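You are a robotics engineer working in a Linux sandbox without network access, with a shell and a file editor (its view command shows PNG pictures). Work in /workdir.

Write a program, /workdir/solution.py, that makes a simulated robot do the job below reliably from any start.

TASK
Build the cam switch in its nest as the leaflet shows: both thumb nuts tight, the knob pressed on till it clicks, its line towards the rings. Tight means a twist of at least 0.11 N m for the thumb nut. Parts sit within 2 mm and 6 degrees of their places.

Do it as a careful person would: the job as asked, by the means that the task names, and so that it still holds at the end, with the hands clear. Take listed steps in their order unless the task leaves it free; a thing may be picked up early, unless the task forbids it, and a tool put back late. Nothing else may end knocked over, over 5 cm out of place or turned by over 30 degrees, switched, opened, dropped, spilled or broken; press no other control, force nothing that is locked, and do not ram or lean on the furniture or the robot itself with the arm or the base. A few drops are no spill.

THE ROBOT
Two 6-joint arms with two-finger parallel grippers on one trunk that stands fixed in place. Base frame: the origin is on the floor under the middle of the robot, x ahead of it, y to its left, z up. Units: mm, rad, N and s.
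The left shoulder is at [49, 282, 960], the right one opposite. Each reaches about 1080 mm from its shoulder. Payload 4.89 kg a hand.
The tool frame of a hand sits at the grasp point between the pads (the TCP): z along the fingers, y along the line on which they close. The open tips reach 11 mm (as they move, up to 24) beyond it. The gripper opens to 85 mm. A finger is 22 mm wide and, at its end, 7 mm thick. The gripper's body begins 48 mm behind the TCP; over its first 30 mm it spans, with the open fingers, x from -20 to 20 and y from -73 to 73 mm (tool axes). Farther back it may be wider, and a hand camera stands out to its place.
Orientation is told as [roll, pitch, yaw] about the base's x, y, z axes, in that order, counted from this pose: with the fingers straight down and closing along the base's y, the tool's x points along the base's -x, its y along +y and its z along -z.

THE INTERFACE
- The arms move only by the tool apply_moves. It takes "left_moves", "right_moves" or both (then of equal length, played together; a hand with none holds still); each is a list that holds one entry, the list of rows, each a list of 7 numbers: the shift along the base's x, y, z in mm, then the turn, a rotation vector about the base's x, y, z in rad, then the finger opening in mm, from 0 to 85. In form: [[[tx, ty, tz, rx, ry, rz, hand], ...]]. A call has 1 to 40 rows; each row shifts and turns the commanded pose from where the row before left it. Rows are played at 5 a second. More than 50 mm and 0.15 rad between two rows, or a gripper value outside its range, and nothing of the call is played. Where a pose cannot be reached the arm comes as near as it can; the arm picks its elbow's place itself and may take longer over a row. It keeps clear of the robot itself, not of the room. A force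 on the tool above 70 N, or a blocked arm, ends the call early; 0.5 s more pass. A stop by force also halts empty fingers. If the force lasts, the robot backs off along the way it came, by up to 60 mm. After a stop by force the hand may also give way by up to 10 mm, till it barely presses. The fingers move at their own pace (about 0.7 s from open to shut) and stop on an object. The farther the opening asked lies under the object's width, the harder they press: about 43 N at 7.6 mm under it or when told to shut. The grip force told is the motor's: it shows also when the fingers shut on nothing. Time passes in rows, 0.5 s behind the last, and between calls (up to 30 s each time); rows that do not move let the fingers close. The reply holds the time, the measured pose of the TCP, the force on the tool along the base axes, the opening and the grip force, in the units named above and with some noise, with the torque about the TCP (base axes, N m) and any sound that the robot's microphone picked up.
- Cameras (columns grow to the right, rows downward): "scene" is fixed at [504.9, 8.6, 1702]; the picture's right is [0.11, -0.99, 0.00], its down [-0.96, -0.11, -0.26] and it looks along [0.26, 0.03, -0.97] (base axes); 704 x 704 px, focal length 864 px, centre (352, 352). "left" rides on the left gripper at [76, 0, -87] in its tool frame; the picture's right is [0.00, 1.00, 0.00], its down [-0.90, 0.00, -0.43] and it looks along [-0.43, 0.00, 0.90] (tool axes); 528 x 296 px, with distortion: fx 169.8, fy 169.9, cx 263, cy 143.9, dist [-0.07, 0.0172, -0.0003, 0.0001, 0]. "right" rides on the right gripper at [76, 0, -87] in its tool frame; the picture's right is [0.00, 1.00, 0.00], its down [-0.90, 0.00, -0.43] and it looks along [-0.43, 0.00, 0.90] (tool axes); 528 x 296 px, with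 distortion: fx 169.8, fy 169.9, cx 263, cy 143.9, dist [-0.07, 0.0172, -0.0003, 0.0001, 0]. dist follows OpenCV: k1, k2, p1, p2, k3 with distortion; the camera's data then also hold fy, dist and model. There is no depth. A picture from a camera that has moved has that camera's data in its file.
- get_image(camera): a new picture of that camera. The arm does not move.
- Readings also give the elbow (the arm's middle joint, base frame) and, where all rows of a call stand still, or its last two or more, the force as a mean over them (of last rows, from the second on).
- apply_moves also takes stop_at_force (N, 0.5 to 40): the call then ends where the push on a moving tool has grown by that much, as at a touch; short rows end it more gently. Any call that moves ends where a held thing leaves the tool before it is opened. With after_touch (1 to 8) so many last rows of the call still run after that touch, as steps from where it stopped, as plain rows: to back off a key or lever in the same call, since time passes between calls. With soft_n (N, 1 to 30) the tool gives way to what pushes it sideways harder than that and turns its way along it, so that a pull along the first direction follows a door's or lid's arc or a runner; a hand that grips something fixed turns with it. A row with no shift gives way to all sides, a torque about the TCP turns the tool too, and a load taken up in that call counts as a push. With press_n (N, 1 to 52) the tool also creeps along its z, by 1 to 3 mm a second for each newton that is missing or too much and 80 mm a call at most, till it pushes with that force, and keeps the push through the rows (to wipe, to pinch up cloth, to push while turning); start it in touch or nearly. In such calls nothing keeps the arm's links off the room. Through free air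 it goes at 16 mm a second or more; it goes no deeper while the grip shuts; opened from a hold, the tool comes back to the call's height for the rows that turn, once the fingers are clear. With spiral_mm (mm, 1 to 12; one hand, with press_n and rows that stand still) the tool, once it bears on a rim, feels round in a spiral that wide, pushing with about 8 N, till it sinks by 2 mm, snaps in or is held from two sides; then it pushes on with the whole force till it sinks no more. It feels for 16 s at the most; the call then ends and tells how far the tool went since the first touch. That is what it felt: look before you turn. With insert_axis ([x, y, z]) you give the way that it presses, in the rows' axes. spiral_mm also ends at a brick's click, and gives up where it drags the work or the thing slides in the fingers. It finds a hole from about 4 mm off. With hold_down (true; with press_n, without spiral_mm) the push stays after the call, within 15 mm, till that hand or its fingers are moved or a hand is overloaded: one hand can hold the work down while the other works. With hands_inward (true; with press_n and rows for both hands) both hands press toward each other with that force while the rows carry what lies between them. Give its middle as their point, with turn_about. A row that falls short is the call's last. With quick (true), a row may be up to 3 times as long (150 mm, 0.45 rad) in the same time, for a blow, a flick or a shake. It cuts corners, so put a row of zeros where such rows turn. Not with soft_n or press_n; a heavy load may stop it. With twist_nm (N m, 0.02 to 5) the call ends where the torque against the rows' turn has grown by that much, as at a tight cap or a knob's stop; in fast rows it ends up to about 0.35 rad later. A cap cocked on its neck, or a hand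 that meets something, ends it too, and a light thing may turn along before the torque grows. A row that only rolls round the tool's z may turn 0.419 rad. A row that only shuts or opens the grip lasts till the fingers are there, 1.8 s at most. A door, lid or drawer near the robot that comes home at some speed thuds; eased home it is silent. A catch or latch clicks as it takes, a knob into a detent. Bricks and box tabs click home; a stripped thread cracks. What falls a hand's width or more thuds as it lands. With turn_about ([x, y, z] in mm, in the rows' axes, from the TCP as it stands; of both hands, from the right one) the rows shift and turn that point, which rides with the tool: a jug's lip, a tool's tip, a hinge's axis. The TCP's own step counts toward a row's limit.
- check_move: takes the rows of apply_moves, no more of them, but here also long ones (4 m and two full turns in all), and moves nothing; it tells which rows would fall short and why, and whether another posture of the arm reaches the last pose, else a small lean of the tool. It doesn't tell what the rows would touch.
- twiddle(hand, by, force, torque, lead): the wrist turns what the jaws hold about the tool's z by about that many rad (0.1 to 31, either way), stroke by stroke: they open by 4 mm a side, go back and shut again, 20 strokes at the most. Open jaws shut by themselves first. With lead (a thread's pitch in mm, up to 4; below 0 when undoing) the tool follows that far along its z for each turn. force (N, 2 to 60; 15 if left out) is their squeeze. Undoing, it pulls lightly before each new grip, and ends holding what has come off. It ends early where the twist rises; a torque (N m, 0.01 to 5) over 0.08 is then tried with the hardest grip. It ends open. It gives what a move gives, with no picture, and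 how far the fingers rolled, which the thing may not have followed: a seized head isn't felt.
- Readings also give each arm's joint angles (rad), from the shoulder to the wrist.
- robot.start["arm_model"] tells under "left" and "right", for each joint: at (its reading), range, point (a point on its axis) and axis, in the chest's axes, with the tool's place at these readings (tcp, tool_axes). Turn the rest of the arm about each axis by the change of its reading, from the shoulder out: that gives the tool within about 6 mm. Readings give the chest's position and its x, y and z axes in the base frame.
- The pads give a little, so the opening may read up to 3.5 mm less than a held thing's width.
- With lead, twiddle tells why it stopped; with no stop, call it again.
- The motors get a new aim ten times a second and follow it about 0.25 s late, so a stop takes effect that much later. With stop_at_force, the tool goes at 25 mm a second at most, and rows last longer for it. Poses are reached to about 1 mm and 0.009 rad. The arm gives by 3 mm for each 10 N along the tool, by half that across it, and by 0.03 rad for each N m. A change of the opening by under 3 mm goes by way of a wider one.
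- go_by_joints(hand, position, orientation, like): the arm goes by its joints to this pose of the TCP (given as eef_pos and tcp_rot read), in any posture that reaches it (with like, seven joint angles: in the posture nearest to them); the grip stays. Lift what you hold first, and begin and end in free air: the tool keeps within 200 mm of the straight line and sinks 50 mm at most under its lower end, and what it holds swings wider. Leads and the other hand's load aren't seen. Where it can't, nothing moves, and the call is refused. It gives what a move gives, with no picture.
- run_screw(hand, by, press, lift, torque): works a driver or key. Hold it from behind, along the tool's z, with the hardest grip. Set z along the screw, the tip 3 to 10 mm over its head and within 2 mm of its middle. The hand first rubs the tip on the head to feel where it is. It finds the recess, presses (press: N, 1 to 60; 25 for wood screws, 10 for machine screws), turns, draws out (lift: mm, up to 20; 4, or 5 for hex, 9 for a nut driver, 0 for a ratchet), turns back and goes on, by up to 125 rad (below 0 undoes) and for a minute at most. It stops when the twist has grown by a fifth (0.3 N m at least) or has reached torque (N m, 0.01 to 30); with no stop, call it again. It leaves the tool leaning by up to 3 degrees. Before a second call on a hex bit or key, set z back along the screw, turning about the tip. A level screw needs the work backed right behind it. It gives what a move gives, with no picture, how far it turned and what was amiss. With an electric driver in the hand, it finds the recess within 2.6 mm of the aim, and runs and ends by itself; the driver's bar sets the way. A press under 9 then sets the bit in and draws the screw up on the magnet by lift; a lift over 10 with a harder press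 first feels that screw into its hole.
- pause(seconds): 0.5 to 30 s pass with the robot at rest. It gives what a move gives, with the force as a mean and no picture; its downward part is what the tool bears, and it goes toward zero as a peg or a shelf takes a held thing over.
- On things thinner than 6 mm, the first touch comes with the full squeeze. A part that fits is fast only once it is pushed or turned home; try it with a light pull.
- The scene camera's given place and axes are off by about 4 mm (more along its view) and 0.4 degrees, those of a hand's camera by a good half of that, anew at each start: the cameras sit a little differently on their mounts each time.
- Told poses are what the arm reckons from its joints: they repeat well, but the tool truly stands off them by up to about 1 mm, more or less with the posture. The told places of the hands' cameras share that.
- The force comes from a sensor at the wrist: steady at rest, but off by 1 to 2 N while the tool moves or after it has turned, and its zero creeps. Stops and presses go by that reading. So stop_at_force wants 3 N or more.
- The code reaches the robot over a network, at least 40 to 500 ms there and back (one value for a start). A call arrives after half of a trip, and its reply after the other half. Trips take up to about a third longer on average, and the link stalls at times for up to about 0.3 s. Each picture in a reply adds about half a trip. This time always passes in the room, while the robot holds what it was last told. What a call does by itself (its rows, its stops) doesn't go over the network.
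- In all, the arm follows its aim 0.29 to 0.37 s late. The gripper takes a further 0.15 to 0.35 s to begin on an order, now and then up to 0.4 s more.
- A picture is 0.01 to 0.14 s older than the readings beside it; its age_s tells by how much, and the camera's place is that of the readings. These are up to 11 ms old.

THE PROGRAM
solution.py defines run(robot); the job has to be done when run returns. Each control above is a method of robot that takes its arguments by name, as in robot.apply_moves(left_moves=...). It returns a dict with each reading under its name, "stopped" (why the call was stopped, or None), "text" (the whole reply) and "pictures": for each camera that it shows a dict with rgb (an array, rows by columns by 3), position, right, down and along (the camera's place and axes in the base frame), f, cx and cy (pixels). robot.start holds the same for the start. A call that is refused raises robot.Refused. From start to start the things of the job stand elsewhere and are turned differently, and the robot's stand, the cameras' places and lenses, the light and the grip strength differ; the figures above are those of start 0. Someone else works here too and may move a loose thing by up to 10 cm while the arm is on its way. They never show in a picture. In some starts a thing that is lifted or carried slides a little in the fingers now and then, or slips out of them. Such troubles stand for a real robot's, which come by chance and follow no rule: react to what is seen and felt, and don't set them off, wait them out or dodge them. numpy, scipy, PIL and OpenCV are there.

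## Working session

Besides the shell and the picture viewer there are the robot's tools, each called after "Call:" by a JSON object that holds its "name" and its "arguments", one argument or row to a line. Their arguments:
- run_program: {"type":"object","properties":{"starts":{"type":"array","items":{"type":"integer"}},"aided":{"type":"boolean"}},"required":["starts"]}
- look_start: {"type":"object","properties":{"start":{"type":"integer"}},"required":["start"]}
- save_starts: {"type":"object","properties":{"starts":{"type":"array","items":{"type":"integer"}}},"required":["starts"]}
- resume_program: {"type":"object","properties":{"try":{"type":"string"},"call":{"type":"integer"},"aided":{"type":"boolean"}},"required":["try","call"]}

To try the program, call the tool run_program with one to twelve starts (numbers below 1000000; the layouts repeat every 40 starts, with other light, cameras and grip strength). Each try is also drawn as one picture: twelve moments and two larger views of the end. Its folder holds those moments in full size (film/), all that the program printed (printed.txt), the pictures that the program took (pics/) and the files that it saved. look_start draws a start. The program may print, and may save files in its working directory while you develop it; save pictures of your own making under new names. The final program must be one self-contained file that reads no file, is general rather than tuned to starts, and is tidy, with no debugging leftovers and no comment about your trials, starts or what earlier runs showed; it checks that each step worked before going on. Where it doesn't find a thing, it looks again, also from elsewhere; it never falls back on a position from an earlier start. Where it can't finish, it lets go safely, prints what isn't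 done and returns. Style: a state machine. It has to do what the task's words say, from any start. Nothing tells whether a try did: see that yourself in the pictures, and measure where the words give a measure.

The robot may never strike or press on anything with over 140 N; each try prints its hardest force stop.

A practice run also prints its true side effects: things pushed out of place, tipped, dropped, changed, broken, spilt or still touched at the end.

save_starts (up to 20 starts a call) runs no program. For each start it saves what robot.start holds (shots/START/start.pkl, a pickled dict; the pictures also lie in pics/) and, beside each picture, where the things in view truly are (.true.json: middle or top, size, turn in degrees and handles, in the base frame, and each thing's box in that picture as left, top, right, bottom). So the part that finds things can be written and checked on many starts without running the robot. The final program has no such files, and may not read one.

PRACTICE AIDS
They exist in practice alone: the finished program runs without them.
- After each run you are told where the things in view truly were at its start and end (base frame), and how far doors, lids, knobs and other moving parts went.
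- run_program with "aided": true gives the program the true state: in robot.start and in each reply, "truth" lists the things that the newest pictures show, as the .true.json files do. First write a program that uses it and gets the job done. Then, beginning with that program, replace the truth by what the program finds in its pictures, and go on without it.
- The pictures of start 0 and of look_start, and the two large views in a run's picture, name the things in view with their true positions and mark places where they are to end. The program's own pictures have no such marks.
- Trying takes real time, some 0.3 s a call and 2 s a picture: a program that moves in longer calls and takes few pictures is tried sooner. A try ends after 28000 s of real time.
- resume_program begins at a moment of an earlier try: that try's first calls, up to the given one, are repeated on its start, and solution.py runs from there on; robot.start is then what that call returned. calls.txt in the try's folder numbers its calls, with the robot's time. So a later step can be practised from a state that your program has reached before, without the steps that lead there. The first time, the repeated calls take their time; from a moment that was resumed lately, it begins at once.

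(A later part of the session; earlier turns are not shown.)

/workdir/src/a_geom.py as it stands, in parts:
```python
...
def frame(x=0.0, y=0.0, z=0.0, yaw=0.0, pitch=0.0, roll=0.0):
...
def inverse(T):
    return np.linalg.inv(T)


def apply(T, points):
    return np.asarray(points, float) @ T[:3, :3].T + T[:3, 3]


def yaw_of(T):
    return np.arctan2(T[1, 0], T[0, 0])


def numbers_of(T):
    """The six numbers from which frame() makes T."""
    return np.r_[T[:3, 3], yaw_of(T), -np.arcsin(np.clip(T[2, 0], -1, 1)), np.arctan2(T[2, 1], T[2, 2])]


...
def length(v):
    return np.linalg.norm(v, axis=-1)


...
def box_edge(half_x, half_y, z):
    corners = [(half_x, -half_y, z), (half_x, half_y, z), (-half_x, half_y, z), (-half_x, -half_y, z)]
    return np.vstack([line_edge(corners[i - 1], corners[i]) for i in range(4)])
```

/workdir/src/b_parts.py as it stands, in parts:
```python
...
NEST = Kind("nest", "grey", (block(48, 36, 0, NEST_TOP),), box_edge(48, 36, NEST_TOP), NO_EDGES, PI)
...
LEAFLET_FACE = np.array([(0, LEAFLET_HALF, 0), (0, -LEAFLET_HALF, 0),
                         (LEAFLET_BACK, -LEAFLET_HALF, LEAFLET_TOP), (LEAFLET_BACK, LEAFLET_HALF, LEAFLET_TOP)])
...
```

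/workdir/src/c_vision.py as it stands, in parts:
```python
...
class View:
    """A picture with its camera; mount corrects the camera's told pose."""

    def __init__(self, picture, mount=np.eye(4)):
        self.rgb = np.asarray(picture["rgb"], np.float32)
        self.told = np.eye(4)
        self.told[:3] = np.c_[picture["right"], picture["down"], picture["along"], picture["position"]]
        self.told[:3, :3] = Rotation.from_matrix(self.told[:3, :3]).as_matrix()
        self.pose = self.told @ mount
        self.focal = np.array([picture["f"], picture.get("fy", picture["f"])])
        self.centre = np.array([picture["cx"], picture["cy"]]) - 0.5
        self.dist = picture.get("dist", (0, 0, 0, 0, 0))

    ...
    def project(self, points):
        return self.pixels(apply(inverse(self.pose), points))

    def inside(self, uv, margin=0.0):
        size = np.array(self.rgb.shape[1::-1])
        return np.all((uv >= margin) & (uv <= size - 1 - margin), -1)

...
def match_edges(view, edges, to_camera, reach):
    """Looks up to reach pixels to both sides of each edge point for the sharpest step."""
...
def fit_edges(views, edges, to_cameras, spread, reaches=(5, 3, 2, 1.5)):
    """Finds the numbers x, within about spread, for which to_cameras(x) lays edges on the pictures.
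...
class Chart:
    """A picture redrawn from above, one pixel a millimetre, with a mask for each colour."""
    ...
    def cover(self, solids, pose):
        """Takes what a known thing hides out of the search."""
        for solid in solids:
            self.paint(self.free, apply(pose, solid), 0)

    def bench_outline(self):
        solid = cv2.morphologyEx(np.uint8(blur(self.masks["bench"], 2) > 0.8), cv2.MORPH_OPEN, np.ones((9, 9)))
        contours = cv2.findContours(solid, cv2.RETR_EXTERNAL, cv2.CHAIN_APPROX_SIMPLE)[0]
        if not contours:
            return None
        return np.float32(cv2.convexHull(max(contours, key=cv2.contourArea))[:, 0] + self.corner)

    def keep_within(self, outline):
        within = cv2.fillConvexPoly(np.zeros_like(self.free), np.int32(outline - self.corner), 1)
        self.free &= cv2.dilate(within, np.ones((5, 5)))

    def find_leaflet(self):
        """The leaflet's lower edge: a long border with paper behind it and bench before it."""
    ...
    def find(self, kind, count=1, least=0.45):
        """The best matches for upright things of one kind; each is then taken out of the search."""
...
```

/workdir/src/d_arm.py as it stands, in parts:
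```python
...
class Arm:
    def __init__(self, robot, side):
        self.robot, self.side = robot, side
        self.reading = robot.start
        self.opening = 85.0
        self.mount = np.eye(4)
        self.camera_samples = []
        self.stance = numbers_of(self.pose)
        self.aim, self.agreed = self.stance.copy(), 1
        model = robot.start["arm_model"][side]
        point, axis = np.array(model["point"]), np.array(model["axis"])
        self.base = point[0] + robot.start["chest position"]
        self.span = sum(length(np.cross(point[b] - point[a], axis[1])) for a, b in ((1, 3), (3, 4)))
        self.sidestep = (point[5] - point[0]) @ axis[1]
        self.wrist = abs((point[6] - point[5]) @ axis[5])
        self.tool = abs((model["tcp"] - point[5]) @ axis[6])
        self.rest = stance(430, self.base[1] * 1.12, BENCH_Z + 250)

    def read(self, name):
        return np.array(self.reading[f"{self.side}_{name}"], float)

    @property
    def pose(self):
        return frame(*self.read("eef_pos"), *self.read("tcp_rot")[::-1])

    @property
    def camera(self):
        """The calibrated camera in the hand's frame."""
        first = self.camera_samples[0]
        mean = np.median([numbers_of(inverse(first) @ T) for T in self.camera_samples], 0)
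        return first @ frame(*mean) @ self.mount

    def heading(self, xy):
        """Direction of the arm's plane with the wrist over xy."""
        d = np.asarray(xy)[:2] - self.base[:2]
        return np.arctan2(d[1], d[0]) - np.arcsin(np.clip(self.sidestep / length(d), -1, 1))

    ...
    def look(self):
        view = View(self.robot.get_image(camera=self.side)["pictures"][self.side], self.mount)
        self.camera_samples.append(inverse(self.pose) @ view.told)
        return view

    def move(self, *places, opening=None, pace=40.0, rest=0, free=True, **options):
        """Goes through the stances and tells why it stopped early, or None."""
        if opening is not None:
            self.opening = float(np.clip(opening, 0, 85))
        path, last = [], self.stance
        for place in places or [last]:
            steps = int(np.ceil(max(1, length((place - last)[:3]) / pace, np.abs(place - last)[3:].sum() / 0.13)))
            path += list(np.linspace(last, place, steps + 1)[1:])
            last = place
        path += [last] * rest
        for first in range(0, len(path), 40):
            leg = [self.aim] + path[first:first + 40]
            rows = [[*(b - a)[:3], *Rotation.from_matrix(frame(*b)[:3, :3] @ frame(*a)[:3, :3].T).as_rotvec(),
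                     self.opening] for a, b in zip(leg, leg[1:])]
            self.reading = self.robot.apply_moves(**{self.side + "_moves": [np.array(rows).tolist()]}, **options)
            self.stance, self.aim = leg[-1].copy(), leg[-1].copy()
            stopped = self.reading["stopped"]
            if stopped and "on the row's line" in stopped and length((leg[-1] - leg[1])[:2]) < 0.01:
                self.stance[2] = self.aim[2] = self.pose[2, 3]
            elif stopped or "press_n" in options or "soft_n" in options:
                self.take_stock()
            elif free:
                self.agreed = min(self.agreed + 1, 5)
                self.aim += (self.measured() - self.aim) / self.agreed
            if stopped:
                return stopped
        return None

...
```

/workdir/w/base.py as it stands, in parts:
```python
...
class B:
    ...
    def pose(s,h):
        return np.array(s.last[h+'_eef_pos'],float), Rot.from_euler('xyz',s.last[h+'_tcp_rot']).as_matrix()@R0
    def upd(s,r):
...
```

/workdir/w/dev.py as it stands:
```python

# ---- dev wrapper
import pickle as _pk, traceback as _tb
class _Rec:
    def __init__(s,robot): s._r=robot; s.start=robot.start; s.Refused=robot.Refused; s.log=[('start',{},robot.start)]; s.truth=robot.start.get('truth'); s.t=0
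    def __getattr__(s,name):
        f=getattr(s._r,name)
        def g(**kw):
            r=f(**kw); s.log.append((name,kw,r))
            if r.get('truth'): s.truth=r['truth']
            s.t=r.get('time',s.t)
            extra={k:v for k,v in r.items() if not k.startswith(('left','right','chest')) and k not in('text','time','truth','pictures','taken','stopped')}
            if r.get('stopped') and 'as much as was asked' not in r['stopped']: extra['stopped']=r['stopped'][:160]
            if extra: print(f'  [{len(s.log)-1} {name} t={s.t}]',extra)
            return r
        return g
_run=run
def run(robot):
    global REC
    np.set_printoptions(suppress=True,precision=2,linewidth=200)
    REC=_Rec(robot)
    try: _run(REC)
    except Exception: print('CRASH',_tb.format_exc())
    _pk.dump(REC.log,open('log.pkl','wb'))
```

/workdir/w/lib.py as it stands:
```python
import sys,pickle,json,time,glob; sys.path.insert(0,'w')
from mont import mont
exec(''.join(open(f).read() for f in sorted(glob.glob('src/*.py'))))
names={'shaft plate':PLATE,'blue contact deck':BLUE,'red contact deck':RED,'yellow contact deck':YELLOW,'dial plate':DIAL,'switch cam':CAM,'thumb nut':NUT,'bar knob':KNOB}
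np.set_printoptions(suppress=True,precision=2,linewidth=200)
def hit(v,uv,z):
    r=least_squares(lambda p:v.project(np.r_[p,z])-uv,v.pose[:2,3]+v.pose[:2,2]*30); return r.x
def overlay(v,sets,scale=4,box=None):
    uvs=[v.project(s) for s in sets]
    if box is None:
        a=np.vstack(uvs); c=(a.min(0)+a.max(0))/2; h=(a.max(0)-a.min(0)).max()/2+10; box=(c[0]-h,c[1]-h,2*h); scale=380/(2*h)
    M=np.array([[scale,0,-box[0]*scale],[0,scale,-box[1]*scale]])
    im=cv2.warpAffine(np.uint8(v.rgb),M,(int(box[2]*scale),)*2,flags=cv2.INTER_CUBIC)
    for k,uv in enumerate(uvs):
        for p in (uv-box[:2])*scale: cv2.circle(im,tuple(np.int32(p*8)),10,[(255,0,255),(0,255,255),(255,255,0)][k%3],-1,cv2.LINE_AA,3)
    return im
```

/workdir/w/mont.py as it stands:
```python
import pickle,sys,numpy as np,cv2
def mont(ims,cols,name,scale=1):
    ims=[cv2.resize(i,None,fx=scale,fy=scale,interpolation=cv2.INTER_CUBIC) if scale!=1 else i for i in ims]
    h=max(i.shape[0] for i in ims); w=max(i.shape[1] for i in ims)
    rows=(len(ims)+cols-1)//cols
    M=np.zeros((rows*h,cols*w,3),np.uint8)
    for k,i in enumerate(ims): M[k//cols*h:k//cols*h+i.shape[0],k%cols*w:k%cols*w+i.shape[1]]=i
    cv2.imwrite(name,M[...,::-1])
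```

Call:
{"name": "run_program", "arguments": {
  "starts": [0,9,19],
  "aided": true
}}

```text
start 0: the program ran to its end; ended at 59 s after 35 calls; force stops 0; side effects: none; picture: runs/007_start0/film.png
truly, at the start (base frame, mm): shaft plate middle [708.0, 182.0, 766.0], turned 102.0 degrees; blue contact deck middle [829.0, 336.0, 736.0], turned 62.0 degrees; switch cam middle [895.0, -184.0, 735.0], turned 140.0 degrees; yellow contact deck middle [765.0, -81.0, 736.0], turned 21.0 degrees; switch cam middle [629.0, -108.0, 735.0], turned -11.0 degrees; red contact deck middle [871.0, 165.0, 736.0], turned -134.0 degrees; switch cam middle [814.0, -155.0, 735.0], turned -111.0 degrees; dial plate middle [716.0, -221.0, 734.0], turned 98.0 degrees; thumb nut middle [795.0, 120.0, 738.0], turned 110.0 degrees; thumb nut middle [981.0, -138.0, 738.0], turned 84.0 degrees; bar knob middle [649.0, 35.0, 743.0], turned 121.0 degrees
truly, at the end (base frame, mm): shaft plate middle [708.0, 182.0, 766.0], turned 102.0 degrees; blue contact deck middle [829.0, 336.0, 736.0], turned 62.0 degrees; switch cam middle [895.0, -184.0, 735.0], turned 140.0 degrees; yellow contact deck middle [765.0, -81.0, 736.0], turned 21.0 degrees; switch cam middle [629.0, -108.0, 735.0], turned -11.0 degrees; red contact deck middle [871.0, 165.0, 736.0], turned -134.0 degrees; switch cam middle [814.0, -155.0, 735.0], turned -111.0 degrees; dial plate middle [716.0, -221.0, 734.0], turned 98.0 degrees; thumb nut middle [795.0, 120.0, 738.0], turned 110.0 degrees; thumb nut middle [981.0, -138.0, 738.0], turned 84.0 degrees; bar knob middle [649.0, 35.0, 743.0], turned 121.0 degrees; leaflet middle [1069.0, 150.0, 863.0], turned -84.0 degrees
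0.934 0.728 [ 0.84  0.07  0.1  -1.75 -2.    2.  ]
0.931 0.744 [ 0.83  0.26  0.3  -1.75  0.   -2.  ]
0.858 1.077 [ 0.41  0.2  -0.3  -1.75  0.   -2.  ]
0.957 0.588 [-0.51 -0.19 -0.1   4.25  3.   -2.  ]
0.922 0.787 [ 0.92  0.35 -0.2   5.25  4.    0.  ]
0.911 0.846 [0.1  0.5  0.1  7.25 2.   0.  ]
0.86 1.072 [ 0.2  -0.62  0.1   1.25  0.    3.  ]
0.897 0.922 [0.34 0.49 0.1  1.25 0.   3.  ]
0.814 1.239 [ 0.71  0.46 -0.1   5.25  0.   -2.  ]
0.963 0.548 [ 0.14 -0.39  0.8   3.25 -2.    0.  ]
0.901 0.901 [ 0.1  -0.23  0.7  -2.75  0.   -2.  ]
0.911 0.85 [-0.1  -0.2   0.3  -2.75  0.   -2.  ]
0.848 1.119 [-0.18 -0.34  0.3  -0.75  2.    1.  ]
0.893 0.934 [-0.37 -0.36 -0.2  -2.75  0.    1.  ]
  [34 apply_moves t=57.2] {'stopped in row 12 (left hand)': "the force on the tool changed by as much as was asked; the commanded pose now lies on the row's line, as far along as the tool got"}
floor 729.8021739541398 [ 0.3 -0.1  0.4]

start 9: the program ran to its end; ended at 60 s after 35 calls; force stops 0; side effects: none; picture: runs/007_start9/film.png
truly, at the start (base frame, mm): shaft plate middle [844.0, 24.0, 766.0], turned -160.0 degrees; blue contact deck middle [741.0, 242.0, 736.0], turned 29.0 degrees; switch cam middle [592.0, -245.0, 735.0], turned 131.0 degrees; yellow contact deck middle [656.0, -115.0, 736.0], turned 177.0 degrees; switch cam middle [799.0, -221.0, 735.0], turned 83.0 degrees; red contact deck middle [766.0, 100.0, 736.0], turned 89.0 degrees; switch cam middle [709.0, -303.0, 735.0], turned 9.0 degrees; dial plate middle [880.0, -88.0, 734.0], turned -88.0 degrees; thumb nut middle [682.0, 31.0, 738.0], turned -146.0 degrees; thumb nut middle [853.0, -239.0, 738.0], turned -75.0 degrees; bar knob middle [597.0, 64.0, 743.0], turned -174.0 degrees
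truly, at the end (base frame, mm): shaft plate middle [844.0, 24.0, 766.0], turned -160.0 degrees; blue contact deck middle [741.0, 242.0, 736.0], turned 29.0 degrees; switch cam middle [592.0, -245.0, 735.0], turned 131.0 degrees; yellow contact deck middle [656.0, -115.0, 736.0], turned 177.0 degrees; switch cam middle [799.0, -221.0, 735.0], turned 83.0 degrees; red contact deck middle [766.0, 100.0, 736.0], turned 89.0 degrees; switch cam middle [709.0, -303.0, 735.0], turned 9.0 degrees; dial plate middle [880.0, -88.0, 734.0], turned -88.0 degrees; thumb nut middle [682.0, 31.0, 738.0], turned -146.0 degrees; thumb nut middle [853.0, -239.0, 738.0], turned -75.0 degrees; bar knob middle [597.0, 64.0, 743.0], turned -174.0 degrees; leaflet middle [1054.0, -45.0, 863.0], turned -87.0 degrees
0.885 0.972 [-0.57  0.03  0.2  -0.83  2.    2.  ]
0.882 0.986 [ 0.25 -0.65  0.6  -0.83 -2.   -2.  ]
0.809 1.258 [ 0.03 -0.77  0.3  -0.83 -2.   -2.  ]
0.914 0.841 [-0.6   0.51 -0.6  -3.83 -2.    0.  ]
0.851 1.103 [ 0.1   0.54  0.3   2.17  0.   -2.  ]
0.862 1.056 [ 0.4   1.1  -0.2   4.17 -2.   -2.  ]
0.799 1.295 [0.48 0.05 0.6  2.17 5.   2.  ]
0.844 1.134 [ 0.07 -0.49  0.    2.17  0.    0.  ]
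0.766 1.396 [ 1.17 -0.63  0.1  -0.83 -2.   -2.  ]
0.907 0.862 [ 0.27 -0.15  0.4   0.17  2.    2.  ]
0.874 1.011 [ 1.02  0.15  0.   -1.83  4.    0.  ]
0.862 1.063 [ 0.1  -0.8  -0.2  -3.83  2.    0.  ]
0.812 1.244 [0.48 0.13 0.4  5.17 0.   3.  ]
0.848 1.114 [ 0.56  0.19  0.2   4.17 -2.    5.  ]
  [34 apply_moves t=57.9] {'stopped in row 14 (right hand)': "the force on the tool changed by as much as was asked; the commanded pose now lies on the row's line, as far along as the tool got"}
floor 729.5021739541398 [-0.7  0.1  0.2]

start 19: the program ran to its end; ended at 43 s after 25 calls; force stops 0; side effects: none; picture: runs/007_start19/film.png
truly, at the start (base frame, mm): shaft plate middle [682.0, -86.0, 766.0], turned -93.0 degrees; blue contact deck middle [738.0, 15.0, 736.0], turned 34.0 degrees; switch cam middle [811.0, 177.0, 735.0], turned 55.0 degrees; yellow contact deck middle [892.0, 256.0, 736.0], turned -161.0 degrees; switch cam middle [949.0, -130.0, 735.0], turned 157.0 degrees; red contact deck middle [944.0, 181.0, 736.0], turned 0.0 degrees; switch cam middle [917.0, -67.0, 735.0], turned 5.0 degrees; dial plate middle [741.0, -162.0, 734.0], turned -101.0 degrees; thumb nut middle [673.0, -191.0, 738.0], turned -59.0 degrees; thumb nut middle [795.0, -71.0, 738.0], turned 83.0 degrees; bar knob middle [845.0, -269.0, 743.0], turned 60.0 degrees
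truly, at the end (base frame, mm): shaft plate middle [682.0, -86.0, 766.0], turned -93.0 degrees; blue contact deck middle [738.0, 15.0, 736.0], turned 34.0 degrees; switch cam middle [811.0, 177.0, 735.0], turned 55.0 degrees; yellow contact deck middle [892.0, 256.0, 736.0], turned -161.0 degrees; switch cam middle [949.0, -130.0, 735.0], turned 157.0 degrees; red contact deck middle [944.0, 181.0, 736.0], turned 0.0 degrees; switch cam middle [917.0, -67.0, 735.0], turned 5.0 degrees; dial plate middle [741.0, -162.0, 734.0], turned -101.0 degrees; thumb nut middle [673.0, -191.0, 738.0], turned -59.0 degrees; thumb nut middle [795.0, -71.0, 738.0], turned 83.0 degrees; bar knob middle [845.0, -269.0, 743.0], turned 60.0 degrees; leaflet middle [1157.0, 1.0, 863.0], turned -97.0 degrees
skip 0 20 1.0173487279048807
skip 0 60 1.0135982816356242
0.941 0.689 [-0.25 -0.31  0.2  -0.08  2.   -4.  ]
skip -0.8 60 1.0454303564125988
0.984 0.346 [ 0.39 -1.17  0.8  -1.08 -2.   -2.  ]
0.994 0.197 [ 0.2   0.1   0.3  -1.08 -2.   -2.  ]
0.931 0.747 [ 0.32 -0.16  0.4  -0.08  1.    0.  ]
0.976 0.436 [-0.09  0.05 -0.3   0.92  0.    0.  ]
0.896 0.92 [ 0.97 -0.53  0.6   1.92  0.    2.  ]
skip 0.8 60 1.0397912043438777
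skip 1.6 20 1.0043751735025503
0.994 0.19 [ 0.4   0.3  -0.3   1.92 -1.    2.  ]
0.942 0.681 [ 0.24 -0.45 -0.3  -1.08 -1.   -2.  ]
0.979 0.403 [ 0.31 -0.6  -0.3  -1.08 -3.   -2.  ]
  [24 apply_moves t=42.0] {'stopped in row 15 (right hand)': "the force on the tool changed by as much as was asked; the commanded pose now lies on the row's line, as far along as the tool got"}
floor 729.3021739541398 [0.1 0.1 0.9]
```

```bash
cd /workdir && sed -i "s/if not k.startswith(('left','right','chest'))/if not k.startswith(('left','right','chest','stopped in row'))/" w/dev.py && cat > w/t_cal.py <<'EOF'
exec(open('w/lib.py').read())
for st in (0,9,19):
    L=pickle.load(open(f'runs/007_start{st}/log.pkl','rb'))
    truth=L[0][2]['truth']
    pics=[(kw['camera'],r['pictures'][kw['camera']],L[i-1][2]) for i,(n,kw,r) in enumerate(L) if n=='get_image']
    v=View(pics[0][1]); c=Chart(v,(800,50),560,730.); c.keep_within(c.bench_outline()); lf=c.find_leaflet(); c.cover([LEAFLET_FACE],lf); nest=c.find(NEST)[0]
    views=[View(p[1]) for p in pics[1:]]
    h=pics[1][0]
    M=np.array([numbers_of(inverse(frame(*p[2][h+'_eef_pos'],*p[2][h+'_tcp_rot'][::-1]))@v.told) for p,v in zip(pics[1:],views)])*[1,1,1,1e3,1e3,1e3]
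    print('told mount',M.mean(0),M.std(0))
    ns=[Chart(v,nest.xy,110,730.).find(NEST) for v in views]
    ns=[n[0] for n in ns if n]; print(nest.xy,len(ns),np.std([n.xy for n in ns],0))
    N0=frame(*np.median([n.xy for n in ns],0),730,yaw_of(ns[0].pose))
    for hx,hy in [(48,36)]:
        E=box_edge(hx,hy,12)
        t0=time.time()
        x,s=fit_edges(views,E,lambda x:[inverse(v.told@frame(*x[:6]))@N0@frame(x[6],x[7],0,x[8]) for v in views],[4,4,4,.01,.01,.01,10,10,.1],(7,4,2.5,1.5))
        N=N0@frame(x[6],x[7],0,x[8])
        print(st,hx,hy,'mount',x[:6]*[1,1,1,1e3,1e3,1e3],'nest',N[:2,3],np.degrees(yaw_of(N)),s.mean(1),time.time()-t0)
    for v in views:
        v.pose=v.told@frame(*x[:6])
    R=[]
    for v in views:
        y,s=fit_edges([v],E,lambda y:[inverse(v.pose)@frame(y[0],y[1],y[2])@N@frame(0,0,0,y[3])],[5,5,5,.1],(2,1.5))
        f,nr,w=match_edges(v,E,inverse(v.pose)@N,1.5)
        P=apply(inverse(N),np.array([np.r_[hit(v,u,742),742] for u in f[::3]])); e=E[::3]
        dims=[np.median(P[e[:,0]==hx,0])-np.median(P[e[:,0]==-hx,0]),np.median(P[e[:,1]==hy,1])-np.median(P[e[:,1]==-hy,1])]
        R.append(np.r_[y*[1,1,1,57.3],dims])
    print(np.array(R).T)
    for t in truth:
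        if t['name'] in('red contact deck','yellow contact deck','dial plate','blue contact deck'):
            k=names[t['name']]; T0=frame(*t['centre'][:2],730,np.radians(t['yaw']))
            vs=[v for v in views if v.inside(v.project(apply(T0,k.points)),3).all() and v.project(apply(T0,k.points))[:,1].max()<165 and length(v.pose[:2,3]-T0[:2,3])<150]
            if len(vs)>1:
                y,s=fit_edges(vs,k.marks,lambda y:[inverse(v.pose)@frame(y[0],y[1],y[2])@T0@frame(0,0,0,y[3]) for v in vs],[5,5,5,.1],(2,1.5))
                print('   ',k.name,len(vs),y*[1,1,1,57.3],s.mean())
EOF
python3 w/t_cal.py
```

```text
told mount [ -75.66   -0.12   87.34 1569.91   -0.19 2696.99] [0.57 0.6  0.16 0.67 0.89 0.7 ]
[816.  44.] 14 [1.44 1.76]
0 48 36 mount [-1.72  0.29  2.08  1.93 -0.4  -2.54] nest [814.71  39.02] 90.01491515141953 [1. 1. 1. 1. 1. 1. 1. 1. 1. 1. 1. 1. 1. 1.] 0.3875093460083008
[[ 0.03  0.05 -0.52  0.4  -0.09 -0.02 -0.02  0.11 -0.57  0.2  -0.11 -0.08 -0.15  0.36]
 [-0.19  0.06  0.09  0.35 -0.1   0.61  0.28 -0.04  0.16 -0.27  0.08 -0.1  -0.03 -0.28]
 [ 0.06  0.01  0.59  0.52 -0.1   0.31 -0.18  0.27  0.86  0.3  -0.04  0.48  0.14  0.63]
 [-0.04  0.01  0.11  0.08 -0.02  0.1   0.02  0.01  0.06 -0.04 -0.01 -0.01  0.    0.06]
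 [95.85 95.82 96.13 96.32 95.8  96.19 95.79 95.95 96.19 95.91 95.78 95.95 95.89 96.03]
 [72.16 72.28 72.43 72.24 72.09 72.13 72.04 72.32 72.48 72.28 72.26 72.46 72.25 72.51]]
    yellow deck 3 [ 0.16 -1.39 -0.52  1.72] 0.8101851851851852
    red deck 2 [-0.21  0.04 -1.55  1.09] 0.8055555555555556
told mount [ -75.57    0.1    87.39 1569.87   -0.   2696.93] [0.74 0.9  0.16 0.88 0.95 1.21]
[775. -52.] 14 [0.81 0.61]
9 48 36 mount [ 0.15  0.92  1.25  0.71 -1.63  4.48] nest [765.2  -58.91] 89.98979666217537 [0.9 1.  1.  1.  1.  1.  1.  1.  1.  1.  1.  1.  1.  1. ] 0.3294031620025635
[[-0.11 -0.06 -0.3   0.14 -0.01 -0.07  0.03 -0.16 -0.48  0.14 -0.04 -0.13  0.25 -0.07]
 [ 0.02  0.08 -0.06 -0.03 -0.08 -0.07 -0.05 -0.09 -0.09 -0.03  0.01  0.01 -0.06  0.23]
 [ 0.26  0.03  0.47 -0.05 -0.41  0.04  0.05 -0.3   0.97  0.11  0.16 -0.16 -0.3  -0.24]
 [ 0.04 -0.02  0.08 -0.01  0.05 -0.02 -0.02 -0.04 -0.   -0.03  0.01 -0.04 -0.04 -0.03]
 [95.96 95.88 96.01 95.91 95.61 95.93 95.98 95.83 96.12 95.92 95.9  95.71 95.74 95.76]
 [72.22 72.18 72.47 72.05 72.07 72.03 72.13 71.94 72.51 72.16 72.22 72.12 71.98 72.03]]
    yellow deck 4 [-0.14  0.89  0.22 -1.96] 0.8159722222222222
    dial plate 5 [0.47 0.53 0.05 0.32] 0.97
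told mount [ -75.88    0.03   87.45 1572.25   -0.49 2696.82] [0.71 0.76 0.23 0.74 0.57 1.19]
[874.  -8.] 9 [1.2  1.25]
19 48 36 mount [-1.86  1.58 -2.54 -2.65  2.44  5.05] nest [865.45  -8.97] 90.15007921635221 [1.   0.94 0.79 1.   1.   1.   1.   1.   0.98] 0.2844502925872803
[[-0.51 -0.16  0.13 -0.02  0.32 -0.37  0.22 -0.13  0.22]
 [-0.19 -0.5   1.12 -0.25  0.01 -0.04  0.   -0.03  0.21]
 [ 1.01 -0.46  0.76 -0.45  0.24  0.03  0.55 -0.21  0.19]
 [ 0.03  0.05 -0.01 -0.03  0.13  0.08 -0.03 -0.02  0.08]
 [96.04 95.36 96.97 95.42 95.53 95.58 95.79 95.64 95.7 ]
 [72.98 72.38 72.05 72.14 72.41 72.55 72.61 72.17 72.45]]
    blue deck 2 [ 0.92  0.17 -0.03  0.73] 0.9513888888888888
```

```bash
cd /workdir && python3 - <<'EOF'
exec(open('w/lib.py').read())
for st in (0,9,19):
    L=pickle.load(open(f'runs/007_start{st}/log.pkl','rb'))
    pics=[(kw['camera'],r['pictures'][kw['camera']],L[i-1][2]) for i,(n,kw,r) in enumerate(L) if n=='get_image'][1:]
    h=pics[0][0]
    pics=[(h,L[0][2]['pictures'][h],L[0][2])]+pics
    A=[];b=[]
    for p in pics:
        H=frame(*p[2][h+'_eef_pos'],*p[2][h+'_tcp_rot'][::-1]); v=View(p[1])
        A.append(np.c_[H[:3,:3],np.eye(3)]); b.append(v.told[:3,3]-H[:3,3])
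        if st==9: print(p[2][h+'_tcp_rot'],numbers_of(inverse(H)@v.told)*[1,1,1,1e3,1e3,1e3])
    A=np.vstack(A);b=np.concatenate(b)
    x=np.linalg.lstsq(A[:,:5],b,rcond=None)[0]; print(x,(A[:,:5]@x-b).reshape(-1,3).std(0))
EOF
```

```text
[-75.72  -0.03  87.32   0.09  -0.8 ] [0.17 0.16 0.19]
[0.0, 0.0, 0.0] [ -76.      1.     87.3  1570.03    1.28 2695.66]
[0.002, -0.148, 0.307] [ -75.12    1.17   87.33 1570.09    1.16 2695.46]
[-0.002, -0.002, 0.307] [ -75.43    1.24   87.45 1570.37    0.49 2697.  ]
[-0.002, -0.002, 0.307] [ -75.12    1.24   87.55 1570.31    0.31 2696.77]
[0.0, -0.002, -0.496] [ -76.1     0.8    87.55 1571.26   -0.02 2695.47]
[-0.002, 0.0, -1.29] [ -76.88   -0.07   87.3  1571.3    -1.3  2695.31]
[-0.002, -0.002, -1.288] [ -76.39    0.1    87.55 1570.03   -0.7  2697.33]
[0.002, 0.005, -2.29] [ -76.48   -0.88   87.42 1569.85   -0.   2696.65]
[0.0, 0.0, -2.29] [ -76.33   -1.18   87.   1569.29   -1.26 2696.59]
[-0.002, -0.302, 0.307] [ -75.39    1.32   87.59 1569.89    1.31 2695.93]
[0.002, 0.002, 1.108] [ -74.86    0.24   87.35 1569.04    1.11 2697.47]
[0.0, 0.004, 1.906] [ -74.77   -0.23   87.3  1569.33    0.17 2696.87]
[0.0, 0.002, 1.904] [ -74.21   -0.2    87.55 1570.63    0.64 2698.87]
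[0.003, 0.0, 2.913] [ -75.75   -1.14   87.2  1568.03   -1.95 2697.52]
[0.005, -0.002, 2.912] [ -75.16   -1.05   87.36 1568.78    0.01 2699.73]
[-75.62  -0.06  87.39  -0.12   1.13] [0.21 0.2  0.16]
[-75.69   0.02  87.48   0.76   0.72] [0.13 0.14 0.19]
```

```bash
cd /workdir && python3 - <<'EOF'
s=open('src/c_vision.py').read()
s=s.replace('''    """A picture with its camera; mount corrects the camera's told pose."""

    def __init__(self, picture, mount=np.eye(4)):''','''    """A picture with its camera; pose, where given, replaces the camera's told pose."""

    def __init__(self, picture, pose=None):''')
s=s.replace('''        self.told = np.eye(4)
        self.told[:3] = np.c_[picture["right"], picture["down"], picture["along"], picture["position"]]
        self.told[:3, :3] = Rotation.from_matrix(self.told[:3, :3]).as_matrix()
        self.pose = self.told @ mount
''','''        if pose is None:
            pose = frame(*picture["position"])
            pose[:3, :3] = Rotation.from_matrix(np.c_[picture["right"], picture["down"], picture["along"]]).as_matrix()
        self.pose = pose
''')
open('src/c_vision.py','w').write(s)
s=open('src/d_arm.py').read()
s=s.replace('''        self.mount = np.eye(4)
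        self.camera_samples = []
''','''        self.camera = inverse(self.pose) @ View(robot.start["pictures"][side]).pose
''')
a=s.index("    @property\n    def camera"); b=s.index("    def heading")
s=s[:a]+s[b:]
a=s.index("        view = View(self.robot.get_image"); b=s.index("    def move")
s=s[:a]+'''        return View(self.robot.get_image(camera=self.side)["pictures"][self.side], self.pose @ self.camera)

'''+s[b:]
open('src/d_arm.py','w').write(s)
s=open('w/t_cal.py').read()
s=s.replace("    M=np.array(","""    HP=lambda r:frame(*r[h+'_eef_pos'],*r[h+'_tcp_rot'][::-1])
    cam=inverse(HP(L[0][2]))@View(L[0][2]['pictures'][h]).pose
    for p,v in zip(pics[1:],views): v.told=v.pose=HP(p[2])@cam
    M=np.array(""").replace("print(np.array(R).T)","print(np.array(R).T[:3])")
open('w/t_cal.py','w').write(s)
EOF
python3 w/t_cal.py | grep -v told
```

```text
[816.  44.] 14 [1.15 1.4 ]
0 48 36 mount [-0.45  0.4   1.65  3.15 -1.63 -3.83] nest [814.75  39.92] 89.97839661344736 [1. 1. 1. 1. 1. 1. 1. 1. 1. 1. 1. 1. 1. 1.] 0.3330342769622803
[[ 0.18 -0.1  -0.84  0.03  0.19  0.07 -0.22  0.17 -0.59 -0.01  0.2  -0.02 -0.13  0.14]
 [-0.2   0.15  0.3   0.34 -0.11  0.21 -0.01  0.27  0.19 -0.46  0.03 -0.24 -0.01 -0.21]
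 [-0.1   0.12  0.62  0.44 -0.05  0.55 -0.22  0.45  0.97  0.56  0.32  0.58  0.24  0.77]]
    yellow deck 3 [ 0.05 -0.23 -0.47  1.66] 0.8101851851851852
    red deck 2 [-0.33  0.35 -0.64  1.04] 0.7986111111111112
[775. -52.] 14 [1.08 0.72]
9 48 36 mount [-0.8   0.87  1.3  -1.22 -0.45  3.63] nest [765.14 -59.94] 90.12223399948545 [0.91 1.   1.   1.   1.   1.   1.   1.   1.   1.   1.   1.   1.   1.  ] 0.3215782642364502
[[-0.42  0.2  -0.44 -0.01 -0.    0.03  0.16  0.24 -0.31 -0.12  0.17  0.03 -0.05 -0.29]
 [-0.24 -0.09 -0.26  0.11 -0.07  0.1  -0.15 -0.19 -0.19  0.27  0.16 -0.07  0.34  0.18]
 [ 0.05 -0.03  0.44 -0.23 -0.43  0.04 -0.05  0.13  0.62  0.18  0.13 -0.05 -0.2   0.07]]
    yellow deck 4 [-0.25 -0.46 -0.25  1.32] 0.8298611111111112
    dial plate 5 [ 0.62 -0.24 -0.01  0.47] 0.94
[874.  -8.] 9 [1.85 1.95]
19 48 36 mount [-2.28  0.77 -2.7  -1.36 -0.11  4.21] nest [864.63  -9.84] 90.0270109185956 [1.   0.86 0.79 0.99 1.   1.   1.   1.   0.97] 0.32012295722961426
[[-0.56 -0.14  0.03  0.03  0.23 -0.31  0.13 -0.13  0.24]
 [-0.14 -0.56  1.3  -0.39 -0.23 -0.02  0.13  0.12  0.21]
 [ 0.64 -0.54  1.   -0.52  0.11 -0.05  0.48 -0.15 -0.12]]
    blue deck 2 [-0.03 -0.4  -0.13  0.9 ] 0.9236111111111112
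```

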